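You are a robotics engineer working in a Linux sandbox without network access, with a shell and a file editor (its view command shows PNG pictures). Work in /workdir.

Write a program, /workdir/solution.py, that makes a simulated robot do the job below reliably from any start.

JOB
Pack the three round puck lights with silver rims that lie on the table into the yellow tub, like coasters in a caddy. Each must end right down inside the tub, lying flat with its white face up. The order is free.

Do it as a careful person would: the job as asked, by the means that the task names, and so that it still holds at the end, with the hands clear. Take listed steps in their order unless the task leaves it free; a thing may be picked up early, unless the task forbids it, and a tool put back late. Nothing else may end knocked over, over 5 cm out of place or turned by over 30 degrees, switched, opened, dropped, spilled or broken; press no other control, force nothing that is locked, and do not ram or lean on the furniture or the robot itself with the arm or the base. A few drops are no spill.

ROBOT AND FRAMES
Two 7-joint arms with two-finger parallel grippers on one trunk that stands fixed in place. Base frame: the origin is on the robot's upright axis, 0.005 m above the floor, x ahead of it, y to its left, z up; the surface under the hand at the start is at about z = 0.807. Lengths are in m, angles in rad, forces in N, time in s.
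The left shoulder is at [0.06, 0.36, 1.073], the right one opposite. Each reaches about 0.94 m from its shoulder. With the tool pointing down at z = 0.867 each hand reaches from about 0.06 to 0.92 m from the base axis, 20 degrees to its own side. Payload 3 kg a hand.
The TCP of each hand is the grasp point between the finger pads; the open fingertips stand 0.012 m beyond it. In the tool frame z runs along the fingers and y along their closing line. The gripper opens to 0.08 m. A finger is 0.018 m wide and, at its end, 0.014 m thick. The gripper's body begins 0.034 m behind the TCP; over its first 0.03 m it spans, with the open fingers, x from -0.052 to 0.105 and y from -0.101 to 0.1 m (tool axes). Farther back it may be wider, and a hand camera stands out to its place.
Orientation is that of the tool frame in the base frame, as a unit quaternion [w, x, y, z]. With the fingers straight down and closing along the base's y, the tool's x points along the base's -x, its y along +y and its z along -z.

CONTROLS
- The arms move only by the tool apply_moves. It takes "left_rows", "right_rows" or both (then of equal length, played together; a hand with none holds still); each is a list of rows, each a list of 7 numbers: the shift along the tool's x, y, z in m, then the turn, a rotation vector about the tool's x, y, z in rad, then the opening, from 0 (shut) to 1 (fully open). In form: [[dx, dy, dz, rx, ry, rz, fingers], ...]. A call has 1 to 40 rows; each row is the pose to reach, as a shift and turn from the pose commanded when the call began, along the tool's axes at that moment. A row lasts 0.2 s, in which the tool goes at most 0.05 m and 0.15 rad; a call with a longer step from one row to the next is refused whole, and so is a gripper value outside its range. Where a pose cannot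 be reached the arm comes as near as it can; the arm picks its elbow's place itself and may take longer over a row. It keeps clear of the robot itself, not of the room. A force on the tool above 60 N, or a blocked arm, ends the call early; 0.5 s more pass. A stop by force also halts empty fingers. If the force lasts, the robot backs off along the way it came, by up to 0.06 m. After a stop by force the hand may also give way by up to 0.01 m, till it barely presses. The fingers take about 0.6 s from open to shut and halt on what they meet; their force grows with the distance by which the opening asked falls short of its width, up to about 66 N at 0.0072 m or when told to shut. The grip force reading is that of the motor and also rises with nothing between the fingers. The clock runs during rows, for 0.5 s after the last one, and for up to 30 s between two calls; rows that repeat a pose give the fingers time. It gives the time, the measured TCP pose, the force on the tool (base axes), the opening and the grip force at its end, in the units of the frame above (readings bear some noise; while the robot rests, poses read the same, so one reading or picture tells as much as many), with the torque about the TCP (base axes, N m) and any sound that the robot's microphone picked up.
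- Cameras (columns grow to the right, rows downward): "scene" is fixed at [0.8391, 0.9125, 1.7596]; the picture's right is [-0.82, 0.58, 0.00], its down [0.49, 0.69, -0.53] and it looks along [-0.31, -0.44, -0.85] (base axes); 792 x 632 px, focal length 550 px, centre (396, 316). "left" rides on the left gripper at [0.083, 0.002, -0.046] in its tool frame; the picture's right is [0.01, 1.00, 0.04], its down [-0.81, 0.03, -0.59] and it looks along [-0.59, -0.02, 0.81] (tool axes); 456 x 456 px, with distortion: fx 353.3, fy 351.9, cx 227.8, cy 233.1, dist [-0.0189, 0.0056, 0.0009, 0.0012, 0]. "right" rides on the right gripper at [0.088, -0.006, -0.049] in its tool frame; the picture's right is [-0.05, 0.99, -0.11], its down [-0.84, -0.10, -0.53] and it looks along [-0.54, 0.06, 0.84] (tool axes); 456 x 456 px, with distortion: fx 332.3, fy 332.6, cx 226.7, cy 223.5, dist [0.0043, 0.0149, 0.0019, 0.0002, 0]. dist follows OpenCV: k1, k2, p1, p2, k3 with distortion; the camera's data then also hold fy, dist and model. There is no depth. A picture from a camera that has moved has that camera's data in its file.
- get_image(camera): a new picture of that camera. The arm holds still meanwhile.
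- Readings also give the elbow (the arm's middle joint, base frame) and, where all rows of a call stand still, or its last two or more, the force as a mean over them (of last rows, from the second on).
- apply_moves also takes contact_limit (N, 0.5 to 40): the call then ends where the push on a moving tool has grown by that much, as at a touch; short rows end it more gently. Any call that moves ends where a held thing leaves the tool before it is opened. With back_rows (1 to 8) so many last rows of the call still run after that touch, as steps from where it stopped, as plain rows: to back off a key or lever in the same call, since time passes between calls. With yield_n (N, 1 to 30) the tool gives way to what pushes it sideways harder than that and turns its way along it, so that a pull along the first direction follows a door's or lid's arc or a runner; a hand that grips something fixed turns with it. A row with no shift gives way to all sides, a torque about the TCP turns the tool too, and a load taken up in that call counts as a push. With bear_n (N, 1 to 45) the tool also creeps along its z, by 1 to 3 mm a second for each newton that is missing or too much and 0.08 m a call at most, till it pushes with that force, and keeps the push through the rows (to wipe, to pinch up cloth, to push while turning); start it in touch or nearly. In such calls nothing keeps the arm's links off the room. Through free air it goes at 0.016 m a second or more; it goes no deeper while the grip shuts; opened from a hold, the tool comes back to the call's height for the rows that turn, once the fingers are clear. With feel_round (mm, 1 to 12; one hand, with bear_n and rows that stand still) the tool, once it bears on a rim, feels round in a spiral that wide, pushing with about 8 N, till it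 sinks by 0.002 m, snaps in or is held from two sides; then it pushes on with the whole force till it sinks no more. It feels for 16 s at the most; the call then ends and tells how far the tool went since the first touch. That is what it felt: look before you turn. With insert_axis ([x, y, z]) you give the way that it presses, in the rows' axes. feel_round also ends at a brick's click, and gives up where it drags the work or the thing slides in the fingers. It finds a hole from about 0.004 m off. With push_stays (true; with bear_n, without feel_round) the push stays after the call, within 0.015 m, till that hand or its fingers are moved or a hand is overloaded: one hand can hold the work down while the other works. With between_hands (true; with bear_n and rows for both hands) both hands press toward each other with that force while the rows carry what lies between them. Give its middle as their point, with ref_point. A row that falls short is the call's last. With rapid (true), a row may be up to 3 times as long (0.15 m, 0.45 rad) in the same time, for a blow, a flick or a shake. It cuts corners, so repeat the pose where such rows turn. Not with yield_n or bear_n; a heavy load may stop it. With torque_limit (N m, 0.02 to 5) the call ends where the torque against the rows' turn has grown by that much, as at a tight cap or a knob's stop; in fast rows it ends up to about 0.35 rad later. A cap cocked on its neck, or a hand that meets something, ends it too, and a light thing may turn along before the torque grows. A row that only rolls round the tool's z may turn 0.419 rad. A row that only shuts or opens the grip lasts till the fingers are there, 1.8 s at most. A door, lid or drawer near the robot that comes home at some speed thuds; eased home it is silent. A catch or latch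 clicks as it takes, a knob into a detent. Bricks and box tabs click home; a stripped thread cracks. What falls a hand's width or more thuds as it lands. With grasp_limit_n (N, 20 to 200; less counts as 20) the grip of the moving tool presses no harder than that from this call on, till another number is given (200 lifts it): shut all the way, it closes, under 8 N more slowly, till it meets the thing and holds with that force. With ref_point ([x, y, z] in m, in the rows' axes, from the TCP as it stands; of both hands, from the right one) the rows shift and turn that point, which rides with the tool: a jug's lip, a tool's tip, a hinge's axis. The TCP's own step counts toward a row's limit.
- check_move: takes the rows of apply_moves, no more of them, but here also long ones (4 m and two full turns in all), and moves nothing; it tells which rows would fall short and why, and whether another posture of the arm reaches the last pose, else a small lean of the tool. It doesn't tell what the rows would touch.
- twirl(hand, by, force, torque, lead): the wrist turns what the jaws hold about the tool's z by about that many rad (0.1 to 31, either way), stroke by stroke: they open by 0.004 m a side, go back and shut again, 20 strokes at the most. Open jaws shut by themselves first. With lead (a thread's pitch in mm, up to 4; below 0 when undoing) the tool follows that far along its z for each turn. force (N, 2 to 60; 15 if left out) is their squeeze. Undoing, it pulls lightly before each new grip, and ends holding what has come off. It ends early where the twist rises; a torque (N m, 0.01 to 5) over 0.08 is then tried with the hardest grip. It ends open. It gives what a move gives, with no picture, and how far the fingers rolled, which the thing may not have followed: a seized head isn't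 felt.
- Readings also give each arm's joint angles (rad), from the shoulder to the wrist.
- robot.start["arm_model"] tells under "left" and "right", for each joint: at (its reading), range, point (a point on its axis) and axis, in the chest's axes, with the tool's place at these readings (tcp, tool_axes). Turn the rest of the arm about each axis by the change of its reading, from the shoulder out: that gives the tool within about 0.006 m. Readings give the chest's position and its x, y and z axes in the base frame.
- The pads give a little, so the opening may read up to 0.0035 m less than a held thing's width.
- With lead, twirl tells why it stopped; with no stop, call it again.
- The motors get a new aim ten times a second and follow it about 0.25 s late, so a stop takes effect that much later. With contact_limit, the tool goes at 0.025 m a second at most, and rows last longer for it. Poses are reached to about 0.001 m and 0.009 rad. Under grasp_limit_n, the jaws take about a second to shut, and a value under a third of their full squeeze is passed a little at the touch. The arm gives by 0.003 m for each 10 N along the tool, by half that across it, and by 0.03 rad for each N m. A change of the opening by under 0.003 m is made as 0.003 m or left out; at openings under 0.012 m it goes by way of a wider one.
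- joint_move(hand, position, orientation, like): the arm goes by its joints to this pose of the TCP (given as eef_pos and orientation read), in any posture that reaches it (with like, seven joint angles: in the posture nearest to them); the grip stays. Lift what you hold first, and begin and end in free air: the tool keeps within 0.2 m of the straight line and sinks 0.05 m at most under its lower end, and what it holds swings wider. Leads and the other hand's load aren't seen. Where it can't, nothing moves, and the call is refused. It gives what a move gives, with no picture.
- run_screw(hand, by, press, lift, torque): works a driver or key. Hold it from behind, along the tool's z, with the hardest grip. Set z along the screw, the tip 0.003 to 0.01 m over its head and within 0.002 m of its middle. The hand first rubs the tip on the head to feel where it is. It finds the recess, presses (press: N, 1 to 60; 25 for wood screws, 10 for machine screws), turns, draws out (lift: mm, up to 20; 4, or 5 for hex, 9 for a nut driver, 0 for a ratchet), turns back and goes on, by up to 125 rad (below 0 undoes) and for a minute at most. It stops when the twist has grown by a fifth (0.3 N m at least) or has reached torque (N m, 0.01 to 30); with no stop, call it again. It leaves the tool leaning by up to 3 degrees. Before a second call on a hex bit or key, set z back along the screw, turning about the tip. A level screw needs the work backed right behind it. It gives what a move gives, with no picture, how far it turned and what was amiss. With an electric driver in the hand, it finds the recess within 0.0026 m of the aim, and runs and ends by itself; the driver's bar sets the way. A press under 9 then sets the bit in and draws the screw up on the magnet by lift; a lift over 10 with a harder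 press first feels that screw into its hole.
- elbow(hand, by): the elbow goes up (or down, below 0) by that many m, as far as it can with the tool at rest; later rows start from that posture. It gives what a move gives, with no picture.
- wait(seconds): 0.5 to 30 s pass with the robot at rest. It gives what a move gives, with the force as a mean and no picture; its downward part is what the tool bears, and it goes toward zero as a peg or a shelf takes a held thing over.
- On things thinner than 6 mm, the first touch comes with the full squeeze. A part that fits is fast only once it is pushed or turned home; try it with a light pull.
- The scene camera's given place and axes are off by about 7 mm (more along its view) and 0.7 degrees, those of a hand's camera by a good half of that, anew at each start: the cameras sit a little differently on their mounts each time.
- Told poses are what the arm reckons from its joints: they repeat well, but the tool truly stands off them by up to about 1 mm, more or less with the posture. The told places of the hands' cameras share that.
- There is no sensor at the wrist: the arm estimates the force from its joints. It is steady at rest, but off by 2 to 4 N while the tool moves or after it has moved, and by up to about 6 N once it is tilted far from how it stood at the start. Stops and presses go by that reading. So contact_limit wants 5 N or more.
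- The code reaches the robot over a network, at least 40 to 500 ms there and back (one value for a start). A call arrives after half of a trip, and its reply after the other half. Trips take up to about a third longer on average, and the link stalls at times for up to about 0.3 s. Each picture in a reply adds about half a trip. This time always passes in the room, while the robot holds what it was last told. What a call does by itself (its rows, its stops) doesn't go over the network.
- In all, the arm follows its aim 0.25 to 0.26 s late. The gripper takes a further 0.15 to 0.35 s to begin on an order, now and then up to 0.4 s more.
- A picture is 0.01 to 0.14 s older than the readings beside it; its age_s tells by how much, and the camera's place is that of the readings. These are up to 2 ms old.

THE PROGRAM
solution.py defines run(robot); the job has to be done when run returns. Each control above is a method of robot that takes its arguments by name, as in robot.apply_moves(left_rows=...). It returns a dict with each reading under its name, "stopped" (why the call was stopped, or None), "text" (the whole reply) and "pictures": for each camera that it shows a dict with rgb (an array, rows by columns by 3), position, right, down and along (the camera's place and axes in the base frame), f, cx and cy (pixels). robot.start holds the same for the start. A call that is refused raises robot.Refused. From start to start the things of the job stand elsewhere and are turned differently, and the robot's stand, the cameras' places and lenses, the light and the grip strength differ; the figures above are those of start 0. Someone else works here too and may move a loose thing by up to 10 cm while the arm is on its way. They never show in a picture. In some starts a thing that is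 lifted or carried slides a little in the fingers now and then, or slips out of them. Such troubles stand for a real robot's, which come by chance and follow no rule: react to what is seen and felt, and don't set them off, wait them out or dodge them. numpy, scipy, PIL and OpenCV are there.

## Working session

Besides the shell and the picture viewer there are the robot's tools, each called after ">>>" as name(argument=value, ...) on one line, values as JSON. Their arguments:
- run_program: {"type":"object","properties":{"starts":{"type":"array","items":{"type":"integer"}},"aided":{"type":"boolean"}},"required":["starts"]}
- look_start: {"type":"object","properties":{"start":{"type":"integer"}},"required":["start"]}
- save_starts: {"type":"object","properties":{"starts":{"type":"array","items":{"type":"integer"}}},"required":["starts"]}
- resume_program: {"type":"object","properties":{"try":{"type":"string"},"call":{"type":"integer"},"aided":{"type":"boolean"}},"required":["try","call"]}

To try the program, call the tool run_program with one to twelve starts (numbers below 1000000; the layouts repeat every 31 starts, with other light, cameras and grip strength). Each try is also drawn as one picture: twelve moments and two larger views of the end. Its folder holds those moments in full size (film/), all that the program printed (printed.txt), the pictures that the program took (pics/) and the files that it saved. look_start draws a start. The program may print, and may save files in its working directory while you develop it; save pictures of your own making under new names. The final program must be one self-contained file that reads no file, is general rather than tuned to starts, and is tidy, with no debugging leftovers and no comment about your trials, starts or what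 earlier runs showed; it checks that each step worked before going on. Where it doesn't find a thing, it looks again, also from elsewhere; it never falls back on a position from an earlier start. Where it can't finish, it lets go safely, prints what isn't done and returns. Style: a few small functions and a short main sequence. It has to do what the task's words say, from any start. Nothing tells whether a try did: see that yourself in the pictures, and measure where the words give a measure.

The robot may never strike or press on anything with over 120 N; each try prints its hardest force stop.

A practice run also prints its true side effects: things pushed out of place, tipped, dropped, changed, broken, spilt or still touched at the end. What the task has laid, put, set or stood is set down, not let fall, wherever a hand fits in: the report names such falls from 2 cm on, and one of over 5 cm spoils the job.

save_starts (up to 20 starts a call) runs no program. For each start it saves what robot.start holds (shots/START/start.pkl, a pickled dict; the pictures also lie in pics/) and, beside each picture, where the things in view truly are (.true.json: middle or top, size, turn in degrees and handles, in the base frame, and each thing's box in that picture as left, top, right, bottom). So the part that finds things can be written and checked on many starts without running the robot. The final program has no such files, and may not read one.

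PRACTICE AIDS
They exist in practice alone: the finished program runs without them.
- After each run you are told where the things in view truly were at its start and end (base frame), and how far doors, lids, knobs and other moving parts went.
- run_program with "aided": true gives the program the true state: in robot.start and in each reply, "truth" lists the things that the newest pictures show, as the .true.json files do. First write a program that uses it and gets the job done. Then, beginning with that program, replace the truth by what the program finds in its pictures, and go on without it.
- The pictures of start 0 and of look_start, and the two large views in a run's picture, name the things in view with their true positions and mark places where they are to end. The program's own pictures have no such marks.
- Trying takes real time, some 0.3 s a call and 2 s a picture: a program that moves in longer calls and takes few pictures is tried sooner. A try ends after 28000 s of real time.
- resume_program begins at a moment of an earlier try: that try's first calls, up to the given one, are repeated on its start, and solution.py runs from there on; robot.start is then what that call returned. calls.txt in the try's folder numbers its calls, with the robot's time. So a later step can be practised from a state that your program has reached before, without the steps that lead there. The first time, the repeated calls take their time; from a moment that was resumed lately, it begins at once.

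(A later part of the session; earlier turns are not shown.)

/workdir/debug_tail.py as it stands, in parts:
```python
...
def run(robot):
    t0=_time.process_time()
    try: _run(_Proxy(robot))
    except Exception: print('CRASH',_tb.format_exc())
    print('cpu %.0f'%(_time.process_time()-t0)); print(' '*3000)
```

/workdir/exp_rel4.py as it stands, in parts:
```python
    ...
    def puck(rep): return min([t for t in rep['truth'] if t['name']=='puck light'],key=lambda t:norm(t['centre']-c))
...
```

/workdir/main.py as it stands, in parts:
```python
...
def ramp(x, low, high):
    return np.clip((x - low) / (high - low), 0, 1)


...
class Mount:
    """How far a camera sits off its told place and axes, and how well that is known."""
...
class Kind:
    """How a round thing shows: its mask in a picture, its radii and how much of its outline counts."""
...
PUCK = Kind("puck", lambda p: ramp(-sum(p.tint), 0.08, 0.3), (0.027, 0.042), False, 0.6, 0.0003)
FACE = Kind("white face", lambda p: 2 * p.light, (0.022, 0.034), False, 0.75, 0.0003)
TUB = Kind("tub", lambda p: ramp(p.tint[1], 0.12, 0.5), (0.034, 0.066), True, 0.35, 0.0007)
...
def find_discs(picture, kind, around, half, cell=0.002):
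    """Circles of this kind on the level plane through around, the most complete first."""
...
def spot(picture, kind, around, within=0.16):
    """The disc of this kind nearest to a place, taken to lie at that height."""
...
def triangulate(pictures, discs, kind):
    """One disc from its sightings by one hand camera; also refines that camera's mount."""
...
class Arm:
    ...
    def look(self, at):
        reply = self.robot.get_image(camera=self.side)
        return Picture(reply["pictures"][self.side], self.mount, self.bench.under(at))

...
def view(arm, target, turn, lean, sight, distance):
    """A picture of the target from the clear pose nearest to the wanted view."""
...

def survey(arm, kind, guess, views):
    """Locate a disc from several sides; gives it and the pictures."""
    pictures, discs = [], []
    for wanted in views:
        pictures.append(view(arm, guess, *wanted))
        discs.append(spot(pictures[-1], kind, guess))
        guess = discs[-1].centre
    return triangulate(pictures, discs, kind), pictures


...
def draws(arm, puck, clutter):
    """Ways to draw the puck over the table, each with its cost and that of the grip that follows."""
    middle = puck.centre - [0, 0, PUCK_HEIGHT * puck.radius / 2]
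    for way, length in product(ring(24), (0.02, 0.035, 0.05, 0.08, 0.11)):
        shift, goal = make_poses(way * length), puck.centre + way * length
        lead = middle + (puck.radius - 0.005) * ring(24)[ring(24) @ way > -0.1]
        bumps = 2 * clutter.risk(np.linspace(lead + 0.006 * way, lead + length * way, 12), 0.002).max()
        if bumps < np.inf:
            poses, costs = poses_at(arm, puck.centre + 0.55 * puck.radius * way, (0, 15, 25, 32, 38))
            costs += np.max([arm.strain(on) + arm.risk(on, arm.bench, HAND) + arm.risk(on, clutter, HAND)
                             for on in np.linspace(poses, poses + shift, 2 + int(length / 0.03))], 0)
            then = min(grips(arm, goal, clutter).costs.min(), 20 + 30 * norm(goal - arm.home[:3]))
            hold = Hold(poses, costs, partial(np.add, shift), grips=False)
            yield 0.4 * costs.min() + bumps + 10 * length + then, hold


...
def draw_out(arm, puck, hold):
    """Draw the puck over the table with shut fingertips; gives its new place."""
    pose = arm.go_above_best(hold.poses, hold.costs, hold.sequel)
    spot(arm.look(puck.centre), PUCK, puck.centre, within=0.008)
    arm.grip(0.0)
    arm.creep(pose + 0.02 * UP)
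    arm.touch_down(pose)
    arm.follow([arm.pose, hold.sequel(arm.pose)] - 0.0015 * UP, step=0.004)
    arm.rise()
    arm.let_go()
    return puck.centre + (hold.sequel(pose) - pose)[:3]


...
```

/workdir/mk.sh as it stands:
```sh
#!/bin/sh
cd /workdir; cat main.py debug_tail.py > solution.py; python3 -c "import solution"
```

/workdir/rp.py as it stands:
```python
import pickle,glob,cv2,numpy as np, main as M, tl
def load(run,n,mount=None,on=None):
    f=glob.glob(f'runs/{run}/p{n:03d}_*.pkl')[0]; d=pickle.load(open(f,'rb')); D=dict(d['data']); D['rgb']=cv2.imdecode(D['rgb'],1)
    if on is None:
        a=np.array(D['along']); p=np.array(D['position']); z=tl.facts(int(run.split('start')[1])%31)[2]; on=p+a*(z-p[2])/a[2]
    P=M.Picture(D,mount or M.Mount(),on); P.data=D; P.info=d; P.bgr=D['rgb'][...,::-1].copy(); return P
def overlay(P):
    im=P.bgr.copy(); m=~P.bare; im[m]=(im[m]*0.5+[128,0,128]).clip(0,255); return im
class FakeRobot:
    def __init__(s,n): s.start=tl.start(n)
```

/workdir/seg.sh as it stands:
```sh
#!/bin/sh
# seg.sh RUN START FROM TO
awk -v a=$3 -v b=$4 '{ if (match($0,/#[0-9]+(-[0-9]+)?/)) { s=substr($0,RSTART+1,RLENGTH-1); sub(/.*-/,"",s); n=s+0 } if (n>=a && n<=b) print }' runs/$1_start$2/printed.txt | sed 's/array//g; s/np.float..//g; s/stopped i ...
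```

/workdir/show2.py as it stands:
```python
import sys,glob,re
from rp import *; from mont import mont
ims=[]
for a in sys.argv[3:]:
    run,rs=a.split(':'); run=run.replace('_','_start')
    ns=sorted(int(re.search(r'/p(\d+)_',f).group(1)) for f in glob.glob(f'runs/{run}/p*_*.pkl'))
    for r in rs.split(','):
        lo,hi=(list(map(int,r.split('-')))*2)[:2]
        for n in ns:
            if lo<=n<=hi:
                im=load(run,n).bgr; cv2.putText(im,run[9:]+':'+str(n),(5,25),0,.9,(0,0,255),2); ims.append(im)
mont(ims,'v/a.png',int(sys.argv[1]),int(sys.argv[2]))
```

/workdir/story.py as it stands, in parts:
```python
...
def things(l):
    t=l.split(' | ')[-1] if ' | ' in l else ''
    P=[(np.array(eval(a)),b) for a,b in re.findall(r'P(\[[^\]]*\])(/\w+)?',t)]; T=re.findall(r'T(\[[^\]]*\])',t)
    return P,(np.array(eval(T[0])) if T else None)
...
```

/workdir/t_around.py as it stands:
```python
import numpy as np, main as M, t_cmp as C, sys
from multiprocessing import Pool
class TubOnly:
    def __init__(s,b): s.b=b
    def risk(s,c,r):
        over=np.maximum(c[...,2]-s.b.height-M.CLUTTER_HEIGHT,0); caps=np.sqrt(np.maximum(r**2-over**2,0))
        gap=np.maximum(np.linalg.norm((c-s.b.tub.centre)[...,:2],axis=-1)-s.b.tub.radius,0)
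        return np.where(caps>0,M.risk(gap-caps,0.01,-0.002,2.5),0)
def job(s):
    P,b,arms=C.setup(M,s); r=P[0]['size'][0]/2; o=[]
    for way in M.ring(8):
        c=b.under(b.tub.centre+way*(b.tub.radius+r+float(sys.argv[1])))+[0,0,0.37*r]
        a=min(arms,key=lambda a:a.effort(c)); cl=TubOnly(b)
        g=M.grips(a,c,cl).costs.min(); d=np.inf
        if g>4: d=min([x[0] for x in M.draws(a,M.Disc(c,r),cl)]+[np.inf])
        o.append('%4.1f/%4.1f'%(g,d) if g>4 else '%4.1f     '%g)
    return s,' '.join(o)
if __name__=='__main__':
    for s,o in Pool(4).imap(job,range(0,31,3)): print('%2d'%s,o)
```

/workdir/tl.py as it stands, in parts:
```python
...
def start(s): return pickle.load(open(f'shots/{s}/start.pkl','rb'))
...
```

```bash
cd /workdir && python3 - <<'E'
s=open('main.py').read()
s=s.replace('''def survey(arm, kind, guess, views):
    """Locate a disc from several sides; gives it and the pictures."""
    pictures, discs = [], []
    for wanted in views:
        pictures.append(view(arm, guess, *wanted))
        discs.append(spot(pictures[-1], kind, guess))
        guess = discs[-1].centre
    return triangulate(pictures, discs, kind), pictures
''','''def look_for(arm, kind, guess, wanted):
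    """A picture and the disc in it; if need be from higher up and aside, where it mirrors other things."""
    with suppress(Setback):
        picture = view(arm, guess, *wanted)
        return picture, spot(picture, kind, guess)
    picture = view(arm, guess, wanted[0] + 60, -10, 22, 0.22)
    return picture, spot(picture, kind, guess)


def survey(arm, kind, guess, views):
    """Locate a disc from several sides; gives it and the pictures."""
    pictures, discs = [], []
    for wanted in views:
        picture, disc = look_for(arm, kind, discs[-1].centre if discs else guess, wanted)
        pictures.append(picture)
        discs.append(disc)
    return triangulate(pictures, discs, kind), pictures
''')
s=s.replace("(0, 15, 25, 32, 38))","(-25, 0, 15, 25, 32, 38))")
open('main.py','w').write(s)
E
python3 t_around.py 0.003; ./mk.sh; sed -n '355,372p' runs/035_start105/calls.txt | cut -c1-150
```

```text
 0  inf/ 1.1  4.7/ 1.0  2.4       inf/ inf  7.0/ 1.7  2.0       2.1       inf/ 0.9
 3  inf/ 0.9  2.5       2.3       2.4       2.2       2.4       2.2       2.5     
 6  inf/ 4.2  inf/ 1.7  2.6       2.4       2.2       2.2       2.4       3.0     
 9  inf/ 1.1  inf/ 1.1  2.2       2.4       2.2       2.0       2.3       3.3     
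12  inf/ 1.0  3.1       2.5       2.2       2.3       2.4       2.6       inf/ 1.0
15  5.3/ 1.5  2.4       2.2       4.4/ 1.1  2.2       2.4       5.2/ 0.8  inf/ 1.1
18  inf/ 1.0  2.6       2.6       inf/ 4.1  inf/ 2.7  2.6       2.6       inf/ 1.0
21  inf/ 5.2  inf/ 1.7  2.7       2.4       2.2       2.3       7.9/ 2.5  inf/ 7.2
24  inf/ 1.0  2.5       2.2       2.4       2.2       2.0       2.2       inf/ 1.0
27  inf/ 3.0  inf/ 1.8  2.3       2.5       2.2       2.1       3.8       8.2/ 5.4
30  inf/ inf  6.6/ 2.3  2.4       2.2       2.1       2.2       2.5       inf/ 1.9
355 495.1 s apply_moves
356 500.7 s apply_moves
357 501.7 s apply_moves
358 503.1 s apply_moves
359 505.5 s apply_moves
360 506.3 s apply_moves
361 508.3 s apply_moves
362 508.4 s check_move
363 511.2 s apply_moves
364 511.2 s get_image
365 511.5 s check_move
366 514.0 s apply_moves
367 514.1 s get_image
368 514.3 s check_move
369 516.9 s apply_moves
370 517.0 s get_image
371 521.6 s apply_moves
372 521.7 s get_image
```

>>> resume_program(try="035_start105", call=371, aided=true)

```text
start 105: the program ran to its end; ended at 522 s after 0 calls; force stops 0; side effects: none; picture: runs/036_start105/film.png
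truly, at the start (base frame, m): puck light middle [0.519, -0.758, 0.838], turned 64.0 degrees; puck light middle [0.468, -0.133, 0.838], turned -171.0 degrees; puck light middle [0.696, 0.031, 0.838], turned -9.0 degrees; yellow tub middle [0.525, -0.467, 0.863], turned 154.0 degrees; cabinet knob middle [0.601, -0.087, 0.844], turned -66.0 degrees; twelfth concealed hinge arm middle [0.558, -0.026, 0.841], turned to -0.0 degrees (shut 0.0, open 95.0); concealed hinge middle [0.569, 0.024, 0.839], turned -102.0 degrees; cabinet knob middle [0.603, -0.223, 0.844], turned -128.0 degrees; eighth concealed hinge arm middle [0.636, 0.017, 0.841], turned to -0.0 degrees (shut 0.0, open 95.0); sixteenth concealed hinge arm middle [0.413, 0.004, 0.841], turned to -0.0 degrees (shut 0.0, open 95.0); cabinet knob middle [0.681, -0.203, 0.844], turned -42.0 degrees; concealed hinge middle [0.622, 0.067, 0.839], turned -74.0 degrees; cabinet knob middle [0.62, -0.271, 0.844], turned -93.0 degrees; concealed hinge middle [0.407, 0.055, 0.839], turned -83.0 degrees; eleventh concealed hinge arm middle [0.539, 0.114, 0.841], turned to -0.0 degrees (shut 0.0, open 95.0); fifteenth concealed hinge arm middle [0.47, 0.106, 0.841], turned to -0.0 degrees (shut 0.0, open 95.0)
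truly, at the end (base frame, m): puck light middle [0.486, -0.398, 0.838], turned 130.0 degrees; puck light middle [0.526, -0.474, 0.853], turned -3.0 degrees; concealed hinge middle [0.437, 0.37, 0.839], turned -87.0 degrees; yellow tub middle [0.525, -0.468, 0.863], turned 154.0 degrees; thirteenth concealed hinge arm middle [0.44, 0.319, 0.841], turned to -0.0 degrees (shut 0.0, open 95.0)
truly, parts that move: twelfth concealed hinge arm turns from 0 (shut) to 95 (open) degrees: -0 at the start, -0 to -0 on the way, -0 at the end; eighth concealed hinge arm turns from 0 (shut) to 95 (open) degrees: -0 at the start, -0 to -0 on the way, -0 at the end; sixteenth concealed hinge arm turns from 0 (shut) to 95 (open) degrees: -0 at the start, -0 to -0 on the way, -0 at the end; eleventh concealed hinge arm turns from 0 (shut) to 95 (open) degrees: -0 at the start, -0 to -0 on the way, -0 at the end; fifteenth concealed hinge arm turns from 0 (shut) to 95 (open) degrees: -0 at the start, -0 to -0 on the way, -0 at the end; thirteenth concealed hinge arm turns from 0 (shut) to 95 (open) degrees: -0 at the start, -0 to -0 on the way, -0 at the end; long pulls drawer slides from 0 (shut) to 134 (open) mm: 25.3 at the start, 25.3 to 25.3 on the way, 25.3 at the end; corner blocks drawer slides from 0 (shut) to 134 (open) mm: 0 at the start, 0 to 0 on the way, 0 at the end
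```

```bash
cd /workdir && head -20 runs/036_start105/printed.txt | cut -c1-200
```

```text
CRASH Traceback (most recent call last):
  File "solution.py", line 1078, in run
    try: _run(_Proxy(robot))
         ~~~~^^^^^^^^^^^^^^^
  File "solution.py", line 1015, in run
    arms = [Arm(robot, side, bench) for side in ("left", "right")]
            ~~~^^^^^^^^^^^^^^^^^^^^
  File "solution.py", line 419, in __init__
    self.eye = self.axes.inv().apply(robot.start["pictures"][side]["position"] - self.pose[:3])
                                     ~~~~~~~~~~~~~~~~~~~~~~~^^^^^^
KeyError: 'left'

cpu 0
                                                                                                                                                                                                        
```

```bash
cd /workdir && python3 - <<'E'
s=open('debug_tail.py').read()
s=s.replace('''    t0=_time.process_time()
''','''    t0=_time.process_time()
    for _c in ('left','right'):
        if _c not in robot.start['pictures']: robot.start['pictures'][_c]=robot.get_image(camera=_c)['pictures'][_c]
''')
open('debug_tail.py','w').write(s)
E
./mk.sh
```

```text
(no output)
```

>>> resume_program(try="035_start105", call=371, aided=true)

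```text
start 105: the program ran to its end; ended at 1715 s after 912 calls; force stops 0; side effects: none; picture: runs/037_start105/film.png
truly, at the start (base frame, m): puck light middle [0.519, -0.758, 0.838], turned 64.0 degrees; puck light middle [0.468, -0.133, 0.838], turned -171.0 degrees; puck light middle [0.696, 0.031, 0.838], turned -9.0 degrees; yellow tub middle [0.525, -0.467, 0.863], turned 154.0 degrees; cabinet knob middle [0.601, -0.087, 0.844], turned -66.0 degrees; twelfth concealed hinge arm middle [0.558, -0.026, 0.841], turned to -0.0 degrees (shut 0.0, open 95.0); concealed hinge middle [0.569, 0.024, 0.839], turned -102.0 degrees; cabinet knob middle [0.603, -0.223, 0.844], turned -128.0 degrees; eighth concealed hinge arm middle [0.636, 0.017, 0.841], turned to -0.0 degrees (shut 0.0, open 95.0); sixteenth concealed hinge arm middle [0.413, 0.004, 0.841], turned to -0.0 degrees (shut 0.0, open 95.0); cabinet knob middle [0.681, -0.203, 0.844], turned -42.0 degrees; concealed hinge middle [0.622, 0.067, 0.839], turned -74.0 degrees; cabinet knob middle [0.62, -0.271, 0.844], turned -93.0 degrees; concealed hinge middle [0.407, 0.055, 0.839], turned -83.0 degrees; eleventh concealed hinge arm middle [0.539, 0.114, 0.841], turned to -0.0 degrees (shut 0.0, open 95.0); fifteenth concealed hinge arm middle [0.47, 0.106, 0.841], turned to -0.0 degrees (shut 0.0, open 95.0)
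truly, at the end (base frame, m): puck light middle [0.486, -0.398, 0.838], turned 130.0 degrees; puck light middle [0.526, -0.474, 0.853], turned -3.0 degrees; concealed hinge middle [0.437, 0.37, 0.839], turned -87.0 degrees; yellow tub middle [0.525, -0.468, 0.863], turned 154.0 degrees; thirteenth concealed hinge arm middle [0.44, 0.319, 0.841], turned to -0.0 degrees (shut 0.0, open 95.0); concealed hinge middle [0.507, 0.378, 0.839], turned -84.0 degrees
truly, parts that move: twelfth concealed hinge arm turns from 0 (shut) to 95 (open) degrees: -0 at the start, -0 to -0 on the way, -0 at the end; eighth concealed hinge arm turns from 0 (shut) to 95 (open) degrees: -0 at the start, -0 to -0 on the way, -0 at the end; sixteenth concealed hinge arm turns from 0 (shut) to 95 (open) degrees: -0 at the start, -0 to -0 on the way, -0 at the end; eleventh concealed hinge arm turns from 0 (shut) to 95 (open) degrees: -0 at the start, -0 to -0 on the way, -0 at the end; fifteenth concealed hinge arm turns from 0 (shut) to 95 (open) degrees: -0 at the start, -0 to -0 on the way, -0 at the end; thirteenth concealed hinge arm turns from 0 (shut) to 95 (open) degrees: -0 at the start, -0 to -0 on the way, -0 at the end; long pulls drawer slides from 0 (shut) to 134 (open) mm: 25.3 at the start, 25.3 to 25.3 on the way, 25.3 at the end; corner blocks drawer slides from 0 (shut) to 134 (open) mm: 0 at the start, 0 to 0 on the way, 0 at the end
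```

```bash
cd /workdir && python3 story.py 037 | cut -c1-260 | head -20; W=170 ./seg.sh 037 105 25 110 's/ F \[.*//;s/| .*//' | grep -v '^ #' | head -50
```

```text
== 037_start105 
 #29 n=2.1 R:rinf free(114,0.3) !pick#73 <no puck is seen near [ 0.49 -0.4   0.84]> 
 #84 n=2.1 R:rinf free(112,0.3) !pick#145 <no puck is seen near [ 0.49 -0.4   0.84]> 
 #156 n=2.1 R:rinf free(110,0.3) !pick#217 <no puck is seen near [ 0.49 -0.4   0.84]> 
 #228 n=2.1 R:rinf free(110,0.3) !pick#292 <no puck is seen near [ 0.49 -0.4   0.84]> 
 #303 n=2.1 R:rinf free(109,0.3) !pick#365 <no puck is seen near [ 0.49 -0.4   0.84]> 
 #376 n=2.0 R:rinf free(112,0.3) !pick#438 <no puck is seen near [ 0.49 -0.4   0.84]> 
 #449 n=2.1 !find_face#512 <no puck stands on edge> 
 #521 n=2.1 !find_face#572 <no puck stands on edge> 
 #581 n=2.1 !find_face#644 <no puck stands on edge> 
 #653 n=2.1 !find_face#716 <no puck stands on edge> 
 #725 n=2.0 !find_face#788 <no puck stands on edge> 
 #797 n=2.1 !find_face#861 <no puck stands on edge> 
 #870 n=2.1 Not done: 2 of 3 puck lights are seen to lie flat in the tub. cpu 68
 > spot #26-26 ('tub', ([ 0.5258, -0.4683, 0.8953]), 0.0449, 0.75) 
 > spot #29-29 ('tub', ([ 0.5256, -0.4681, 0.8953]), 0.0449, 1.0) 
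 > triangulate #29-29 ('tub', ([ 0.5254, -0.4683, 0.8961]), 0.0447, 'cost 0.1', ([-0.0012, -0.0007, 0.0004, 0.0005, 0.006 , 0.0001])) 
 > count_packed #0-29 2.1000000000000005 
 > spot #34-34 ('puck', ([ 0.4845, -0.3979, 0.8437]), 0.0312, 0.7) 
 ! spot #38-38 no puck is seen near [ 0.48 -0.4 0.84] 
 > spot #41-41 ('puck', ([ 0.4856, -0.3975, 0.8437]), 0.031, 0.75) 
 > spot #44-44 ('puck', ([ 0.4847, -0.3974, 0.8437]), 0.031, 0.87) 
 > spot #47-47 ('puck', ([ 0.4855, -0.3972, 0.8437]), 0.031, 0.71) 
 > triangulate #47-47 ('puck', ([ 0.4851, -0.3974, 0.8408]), 0.0315, 'cost 1.9', ([-0.0024, -0.0014, 0.0023, 0.003 , 0.0108, 0.0003])) 
 stands right [('r', inf)]
 > choose_hold #57-57 ('right', ([-55., 30., 0.]), 'cost 2.12', 'grip', 'front 6.0 0.831 gap 0.390') 
 > free_places #60-60 (269, 10, ([ 0.5 , -0.2601, 0.8317]), (6.431547753177987)) 
 > free_places #63-63 (290, 16, ([ 0.5 , -0.2601, 0.8317]), (6.431547753177987)) 
 > free_places #66-66 (357, 39, ([ 0.48 , -0.2201, 0.8317]), (3.4619149310028945)) 
 > free_places #69-69 (427, 114, ([ 0.62 , -0.6601, 0.8317]), (0.3327126694350896)) 
 ! spot #73-73 no puck is seen near [ 0.49 -0.4 0.84] 
 ! pick #69-73 no puck is seen near [ 0.49 -0.4 0.84] 
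 ! pass_on #57-73 no puck is seen near [ 0.49 -0.4 0.84] 
Setback: no puck is seen near [ 0.49 -0.4 0.84]
 > spot #78-78 ('tub', ([ 0.5249, -0.467 , 0.8961]), 0.0443, 0.98) 
 > spot #81-81 ('tub', ([ 0.5249, -0.4681, 0.8961]), 0.0442, 0.77) 
 > spot #84-84 ('tub', ([ 0.5252, -0.4693, 0.8961]), 0.044, 1.0) 
 > triangulate #84-84 ('tub', ([ 0.5255, -0.4681, 0.8918]), 0.0456, 'cost 0.2', ([-0.0022, -0.0015, 0.0025, 0.0031, 0.0101, 0.0003])) 
 > count_packed #74-84 2.0500000000000003 
 ! spot #89-89 no puck is seen near [ 0.76 -0.84 0.84] 
 ! spot #92-92 no puck is seen near [ 0.76 -0.84 0.84] 
 ! spot #97-97 no puck is seen near [ 0.34 -0.33 0.84] 
 ! spot #100-100 no puck is seen near [ 0.34 -0.33 0.84] 
 > spot #106-106 ('puck', ([ 0.4835, -0.3967, 0.8437]), 0.031, 0.72) 
 ! spot #110-110 no puck is seen near [ 0.48 -0.4 0.84] 
```

```bash
cd /workdir && python3 show2.py 3 450 037_105:73,145,41; cat t_still.py
```

```text
import re,glob,sys
from rp import *
from dataclasses import replace
K=replace(M.PUCK,radii=(0.023,0.042))
out=[]
for d in sorted(x for r in ('024','026','027') for x in glob.glob(f'runs/{r}_start*')):
    L=open(d+'/printed.txt').read().split('\n')
    for i,l in enumerate(L):
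        m=re.match(r"  [>!] pick #(\d+)-(\d+)",l)
        if not m: continue
        tri=[x for x in L[:i] if x.startswith('  > triangulate')][-1]; c=np.array(eval(re.search(r'array\((\[.*?\])',tri)[1]))
        mt=M.Mount(); mt.error=np.array(eval(re.findall(r"'cost [\d.]+', array\((\[.*?\])",tri)[0]))
        for k in range(int(m[1])+1,int(m[2])+1):
            if glob.glob(f'{d}/p{k:03d}_*.pkl'):
                P=load(d[5:],k,mt,on=c-[0,0,.012]); T=[x for x in P.info['truth'] or [] if x['name']=='puck light']
                there=any(np.linalg.norm(x['centre'][:2]-c[:2])<.006 for x in T)
                s=[max([0]+[e.score for e in M.find_discs(P,kk,c,0.068) if np.linalg.norm(e.centre-c)<.008]) for kk in (M.PUCK,K)]
                out.append((there,*np.round(s,2),d[9:],k))
print(len(out)); print([tuple(map(str,o[1:])) for o in sorted(out) if o[0]][:10]); print([tuple(map(str,o[1:])) for o in sorted(out) if not o[0]])
```

View /workdir/v/a.png

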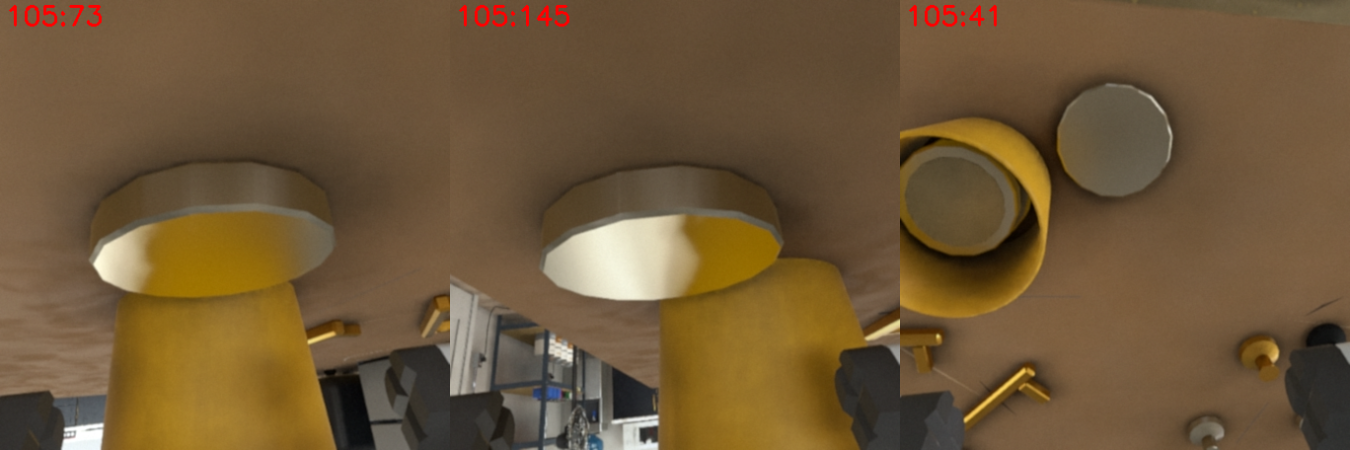

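```bash
cd /workdir && cat > t_still.py <<'E'
import re,glob,sys
from rp import *
from dataclasses import replace
K1=replace(M.PUCK,mask=lambda p:np.maximum(M.PUCK.mask(p),M.TUB.mask(p)))
K2=replace(M.PUCK,mask=lambda p:M.ramp(np.hypot(*p.tint),0.06,0.22))
K3=replace(M.PUCK,mask=lambda p:2*p.light)
out=[]
for d in sorted(x for r in ('032','033','034','035','037') for x in glob.glob(f'runs/{r}_start*')):
    L=open(d+'/printed.txt').read().split('\n')
    for i,l in enumerate(L):
        m=re.match(r"  [>!] (?:pick|draw_out) #(\d+)-(\d+)",l)
        if not m: continue
        tri=[x for x in L[:i] if x.startswith('  > triangulate')][-1]; c=np.array(eval(re.search(r'array\((\[.*?\])',tri)[1]))
        mt=M.Mount(); mt.error=np.array(eval(re.findall(r"'cost [\d.]+', array\((\[.*?\])",tri)[0]))
        for k in range(int(m[1])+1,int(m[2])+1):
            if glob.glob(f'{d}/p{k:03d}_*.pkl'):
                P=load(d[5:],k,mt,on=c-[0,0,.012]); T=[x for x in P.info['truth'] or [] if x['name']=='puck light']
                there=any(np.linalg.norm(x['centre'][:2]-c[:2])<.006 for x in T)
                s=[max([0]+[e.score for e in M.find_discs(P,kk,c,0.075) if np.linalg.norm(e.centre-c)<.015]) for kk in (M.PUCK,K1,K2,K3)]
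                out.append((there,*np.round(s,2),d[5:],k))
print(len(out))
for j in (1,2,3,4):
    print('kind',j)
    for o in sorted([o for o in out if o[0]],key=lambda o:o[j])[:9]: print('  ',*map(str,o[1:]))
print('absent')
for o in out:
    if not o[0]: print('  ',*map(str,o[1:]))
E
python3 t_still.py
```

```text
230
kind 1
   0.43 0.42 0.41 0.48 032_start65 348
   0.53 0.64 0.6 0.64 037_start105 145
   0.53 0.64 0.6 0.65 037_start105 292
   0.54 0.53 0.47 0.55 037_start105 73
   0.54 0.65 0.6 0.62 037_start105 365
   0.55 0.63 0.57 0.63 037_start105 438
   0.56 0.64 0.59 0.64 037_start105 217
   0.69 0.82 0.81 0.78 032_start62 717
   0.73 0.69 0.69 0.86 032_start65 405
kind 2
   0.43 0.42 0.41 0.48 032_start65 348
   0.54 0.53 0.47 0.55 037_start105 73
   0.55 0.63 0.57 0.63 037_start105 438
   0.53 0.64 0.6 0.64 037_start105 145
   0.56 0.64 0.59 0.64 037_start105 217
   0.53 0.64 0.6 0.65 037_start105 292
   0.54 0.65 0.6 0.62 037_start105 365
   0.73 0.69 0.69 0.86 032_start65 405
   0.98 0.77 0.65 0.97 034_start24 715
kind 3
   0.43 0.42 0.41 0.48 032_start65 348
   0.54 0.53 0.47 0.55 037_start105 73
   0.55 0.63 0.57 0.63 037_start105 438
   0.56 0.64 0.59 0.64 037_start105 217
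   0.53 0.64 0.6 0.64 037_start105 145
   0.53 0.64 0.6 0.65 037_start105 292
   0.54 0.65 0.6 0.62 037_start105 365
   0.98 0.77 0.65 0.97 034_start24 715
   0.73 0.69 0.69 0.86 032_start65 405
kind 4
   0.43 0.42 0.41 0.48 032_start65 348
   0.54 0.53 0.47 0.55 037_start105 73
   0.97 0.96 0.89 0.6 034_start24 2592
   0.54 0.65 0.6 0.62 037_start105 365
   0.91 0.88 0.84 0.63 035_start105 291
   0.55 0.63 0.57 0.63 037_start105 438
   0.53 0.64 0.6 0.64 037_start105 145
   0.56 0.64 0.59 0.64 037_start105 217
   0.53 0.64 0.6 0.65 037_start105 292
absent
   0 0 0 0 032_start23 121
   0 0 0 0 032_start65 443
   0 0 0 0 032_start74 108
   0 0 0 0 032_start78 99
   0 0 0 0 034_start102 66
   0 0 0 0 034_start103 62
   0 0 0 0 034_start24 161
   0 0 0 0 034_start55 62
   0 0 0 0 034_start62 64
   0 0 0 0 035_start105 74
   0 0 0 0 035_start110 245
   0 0 0 0 035_start55 72
   0 0 0 0 035_start96 214
```

```bash
cd /workdir && python3 - <<'E'
s=open('main.py').read()
s=s.replace('''FACE = Kind("white face"''','''MIRRORING_PUCK = replace(PUCK, least_score=0.38)
FACE = Kind("white face"''')
s=s.replace("spot(arm.look(puck.centre), PUCK, puck.centre","spot(arm.look(puck.centre), MIRRORING_PUCK, puck.centre")
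open('main.py','w').write(s)
E
grep -n MIRRORING main.py; ./mk.sh
```

```text
203:MIRRORING_PUCK = replace(PUCK, least_score=0.38)
786:    spot(arm.look(puck.centre), MIRRORING_PUCK, puck.centre, within=0.008)
800:    spot(arm.look(puck.centre), MIRRORING_PUCK, puck.centre, within=0.015)
```

>>> resume_program(try="035_start105", call=371, aided=true)

```text
start 105: the program ran to its end; ended at 730 s after 159 calls; force stops 0; side effects: none; picture: runs/038_start105/film.png
truly, at the start (base frame, m): puck light middle [0.519, -0.758, 0.838], turned 64.0 degrees; puck light middle [0.468, -0.133, 0.838], turned -171.0 degrees; puck light middle [0.696, 0.031, 0.838], turned -9.0 degrees; yellow tub middle [0.525, -0.467, 0.863], turned 154.0 degrees; cabinet knob middle [0.601, -0.087, 0.844], turned -66.0 degrees; twelfth concealed hinge arm middle [0.558, -0.026, 0.841], turned to -0.0 degrees (shut 0.0, open 95.0); concealed hinge middle [0.569, 0.024, 0.839], turned -102.0 degrees; cabinet knob middle [0.603, -0.223, 0.844], turned -128.0 degrees; eighth concealed hinge arm middle [0.636, 0.017, 0.841], turned to -0.0 degrees (shut 0.0, open 95.0); sixteenth concealed hinge arm middle [0.413, 0.004, 0.841], turned to -0.0 degrees (shut 0.0, open 95.0); cabinet knob middle [0.681, -0.203, 0.844], turned -42.0 degrees; concealed hinge middle [0.622, 0.067, 0.839], turned -74.0 degrees; cabinet knob middle [0.62, -0.271, 0.844], turned -93.0 degrees; concealed hinge middle [0.407, 0.055, 0.839], turned -83.0 degrees; eleventh concealed hinge arm middle [0.539, 0.114, 0.841], turned to -0.0 degrees (shut 0.0, open 95.0); fifteenth concealed hinge arm middle [0.47, 0.106, 0.841], turned to -0.0 degrees (shut 0.0, open 95.0)
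truly, at the end (base frame, m): puck light middle [0.526, -0.468, 0.864], turned 179.0 degrees; concealed hinge middle [0.437, 0.37, 0.839], turned -87.0 degrees; yellow tub middle [0.525, -0.467, 0.863], turned 155.0 degrees; thirteenth concealed hinge arm middle [0.44, 0.319, 0.841], turned to -0.0 degrees (shut 0.0, open 95.0)
truly, parts that move: twelfth concealed hinge arm turns from 0 (shut) to 95 (open) degrees: -0 at the start, -0 to -0 on the way, -0 at the end; eighth concealed hinge arm turns from 0 (shut) to 95 (open) degrees: -0 at the start, -0 to -0 on the way, -0 at the end; sixteenth concealed hinge arm turns from 0 (shut) to 95 (open) degrees: -0 at the start, -0 to -0 on the way, -0 at the end; eleventh concealed hinge arm turns from 0 (shut) to 95 (open) degrees: -0 at the start, -0 to -0 on the way, -0 at the end; fifteenth concealed hinge arm turns from 0 (shut) to 95 (open) degrees: -0 at the start, -0 to -0 on the way, -0 at the end; thirteenth concealed hinge arm turns from 0 (shut) to 95 (open) degrees: -0 at the start, -0 to -0 on the way, -0 at the end; long pulls drawer slides from 0 (shut) to 134 (open) mm: 25.3 at the start, 25.3 to 25.3 on the way, 25.3 at the end; corner blocks drawer slides from 0 (shut) to 134 (open) mm: 0 at the start, 0 to 0 on the way, 0 at the end
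```

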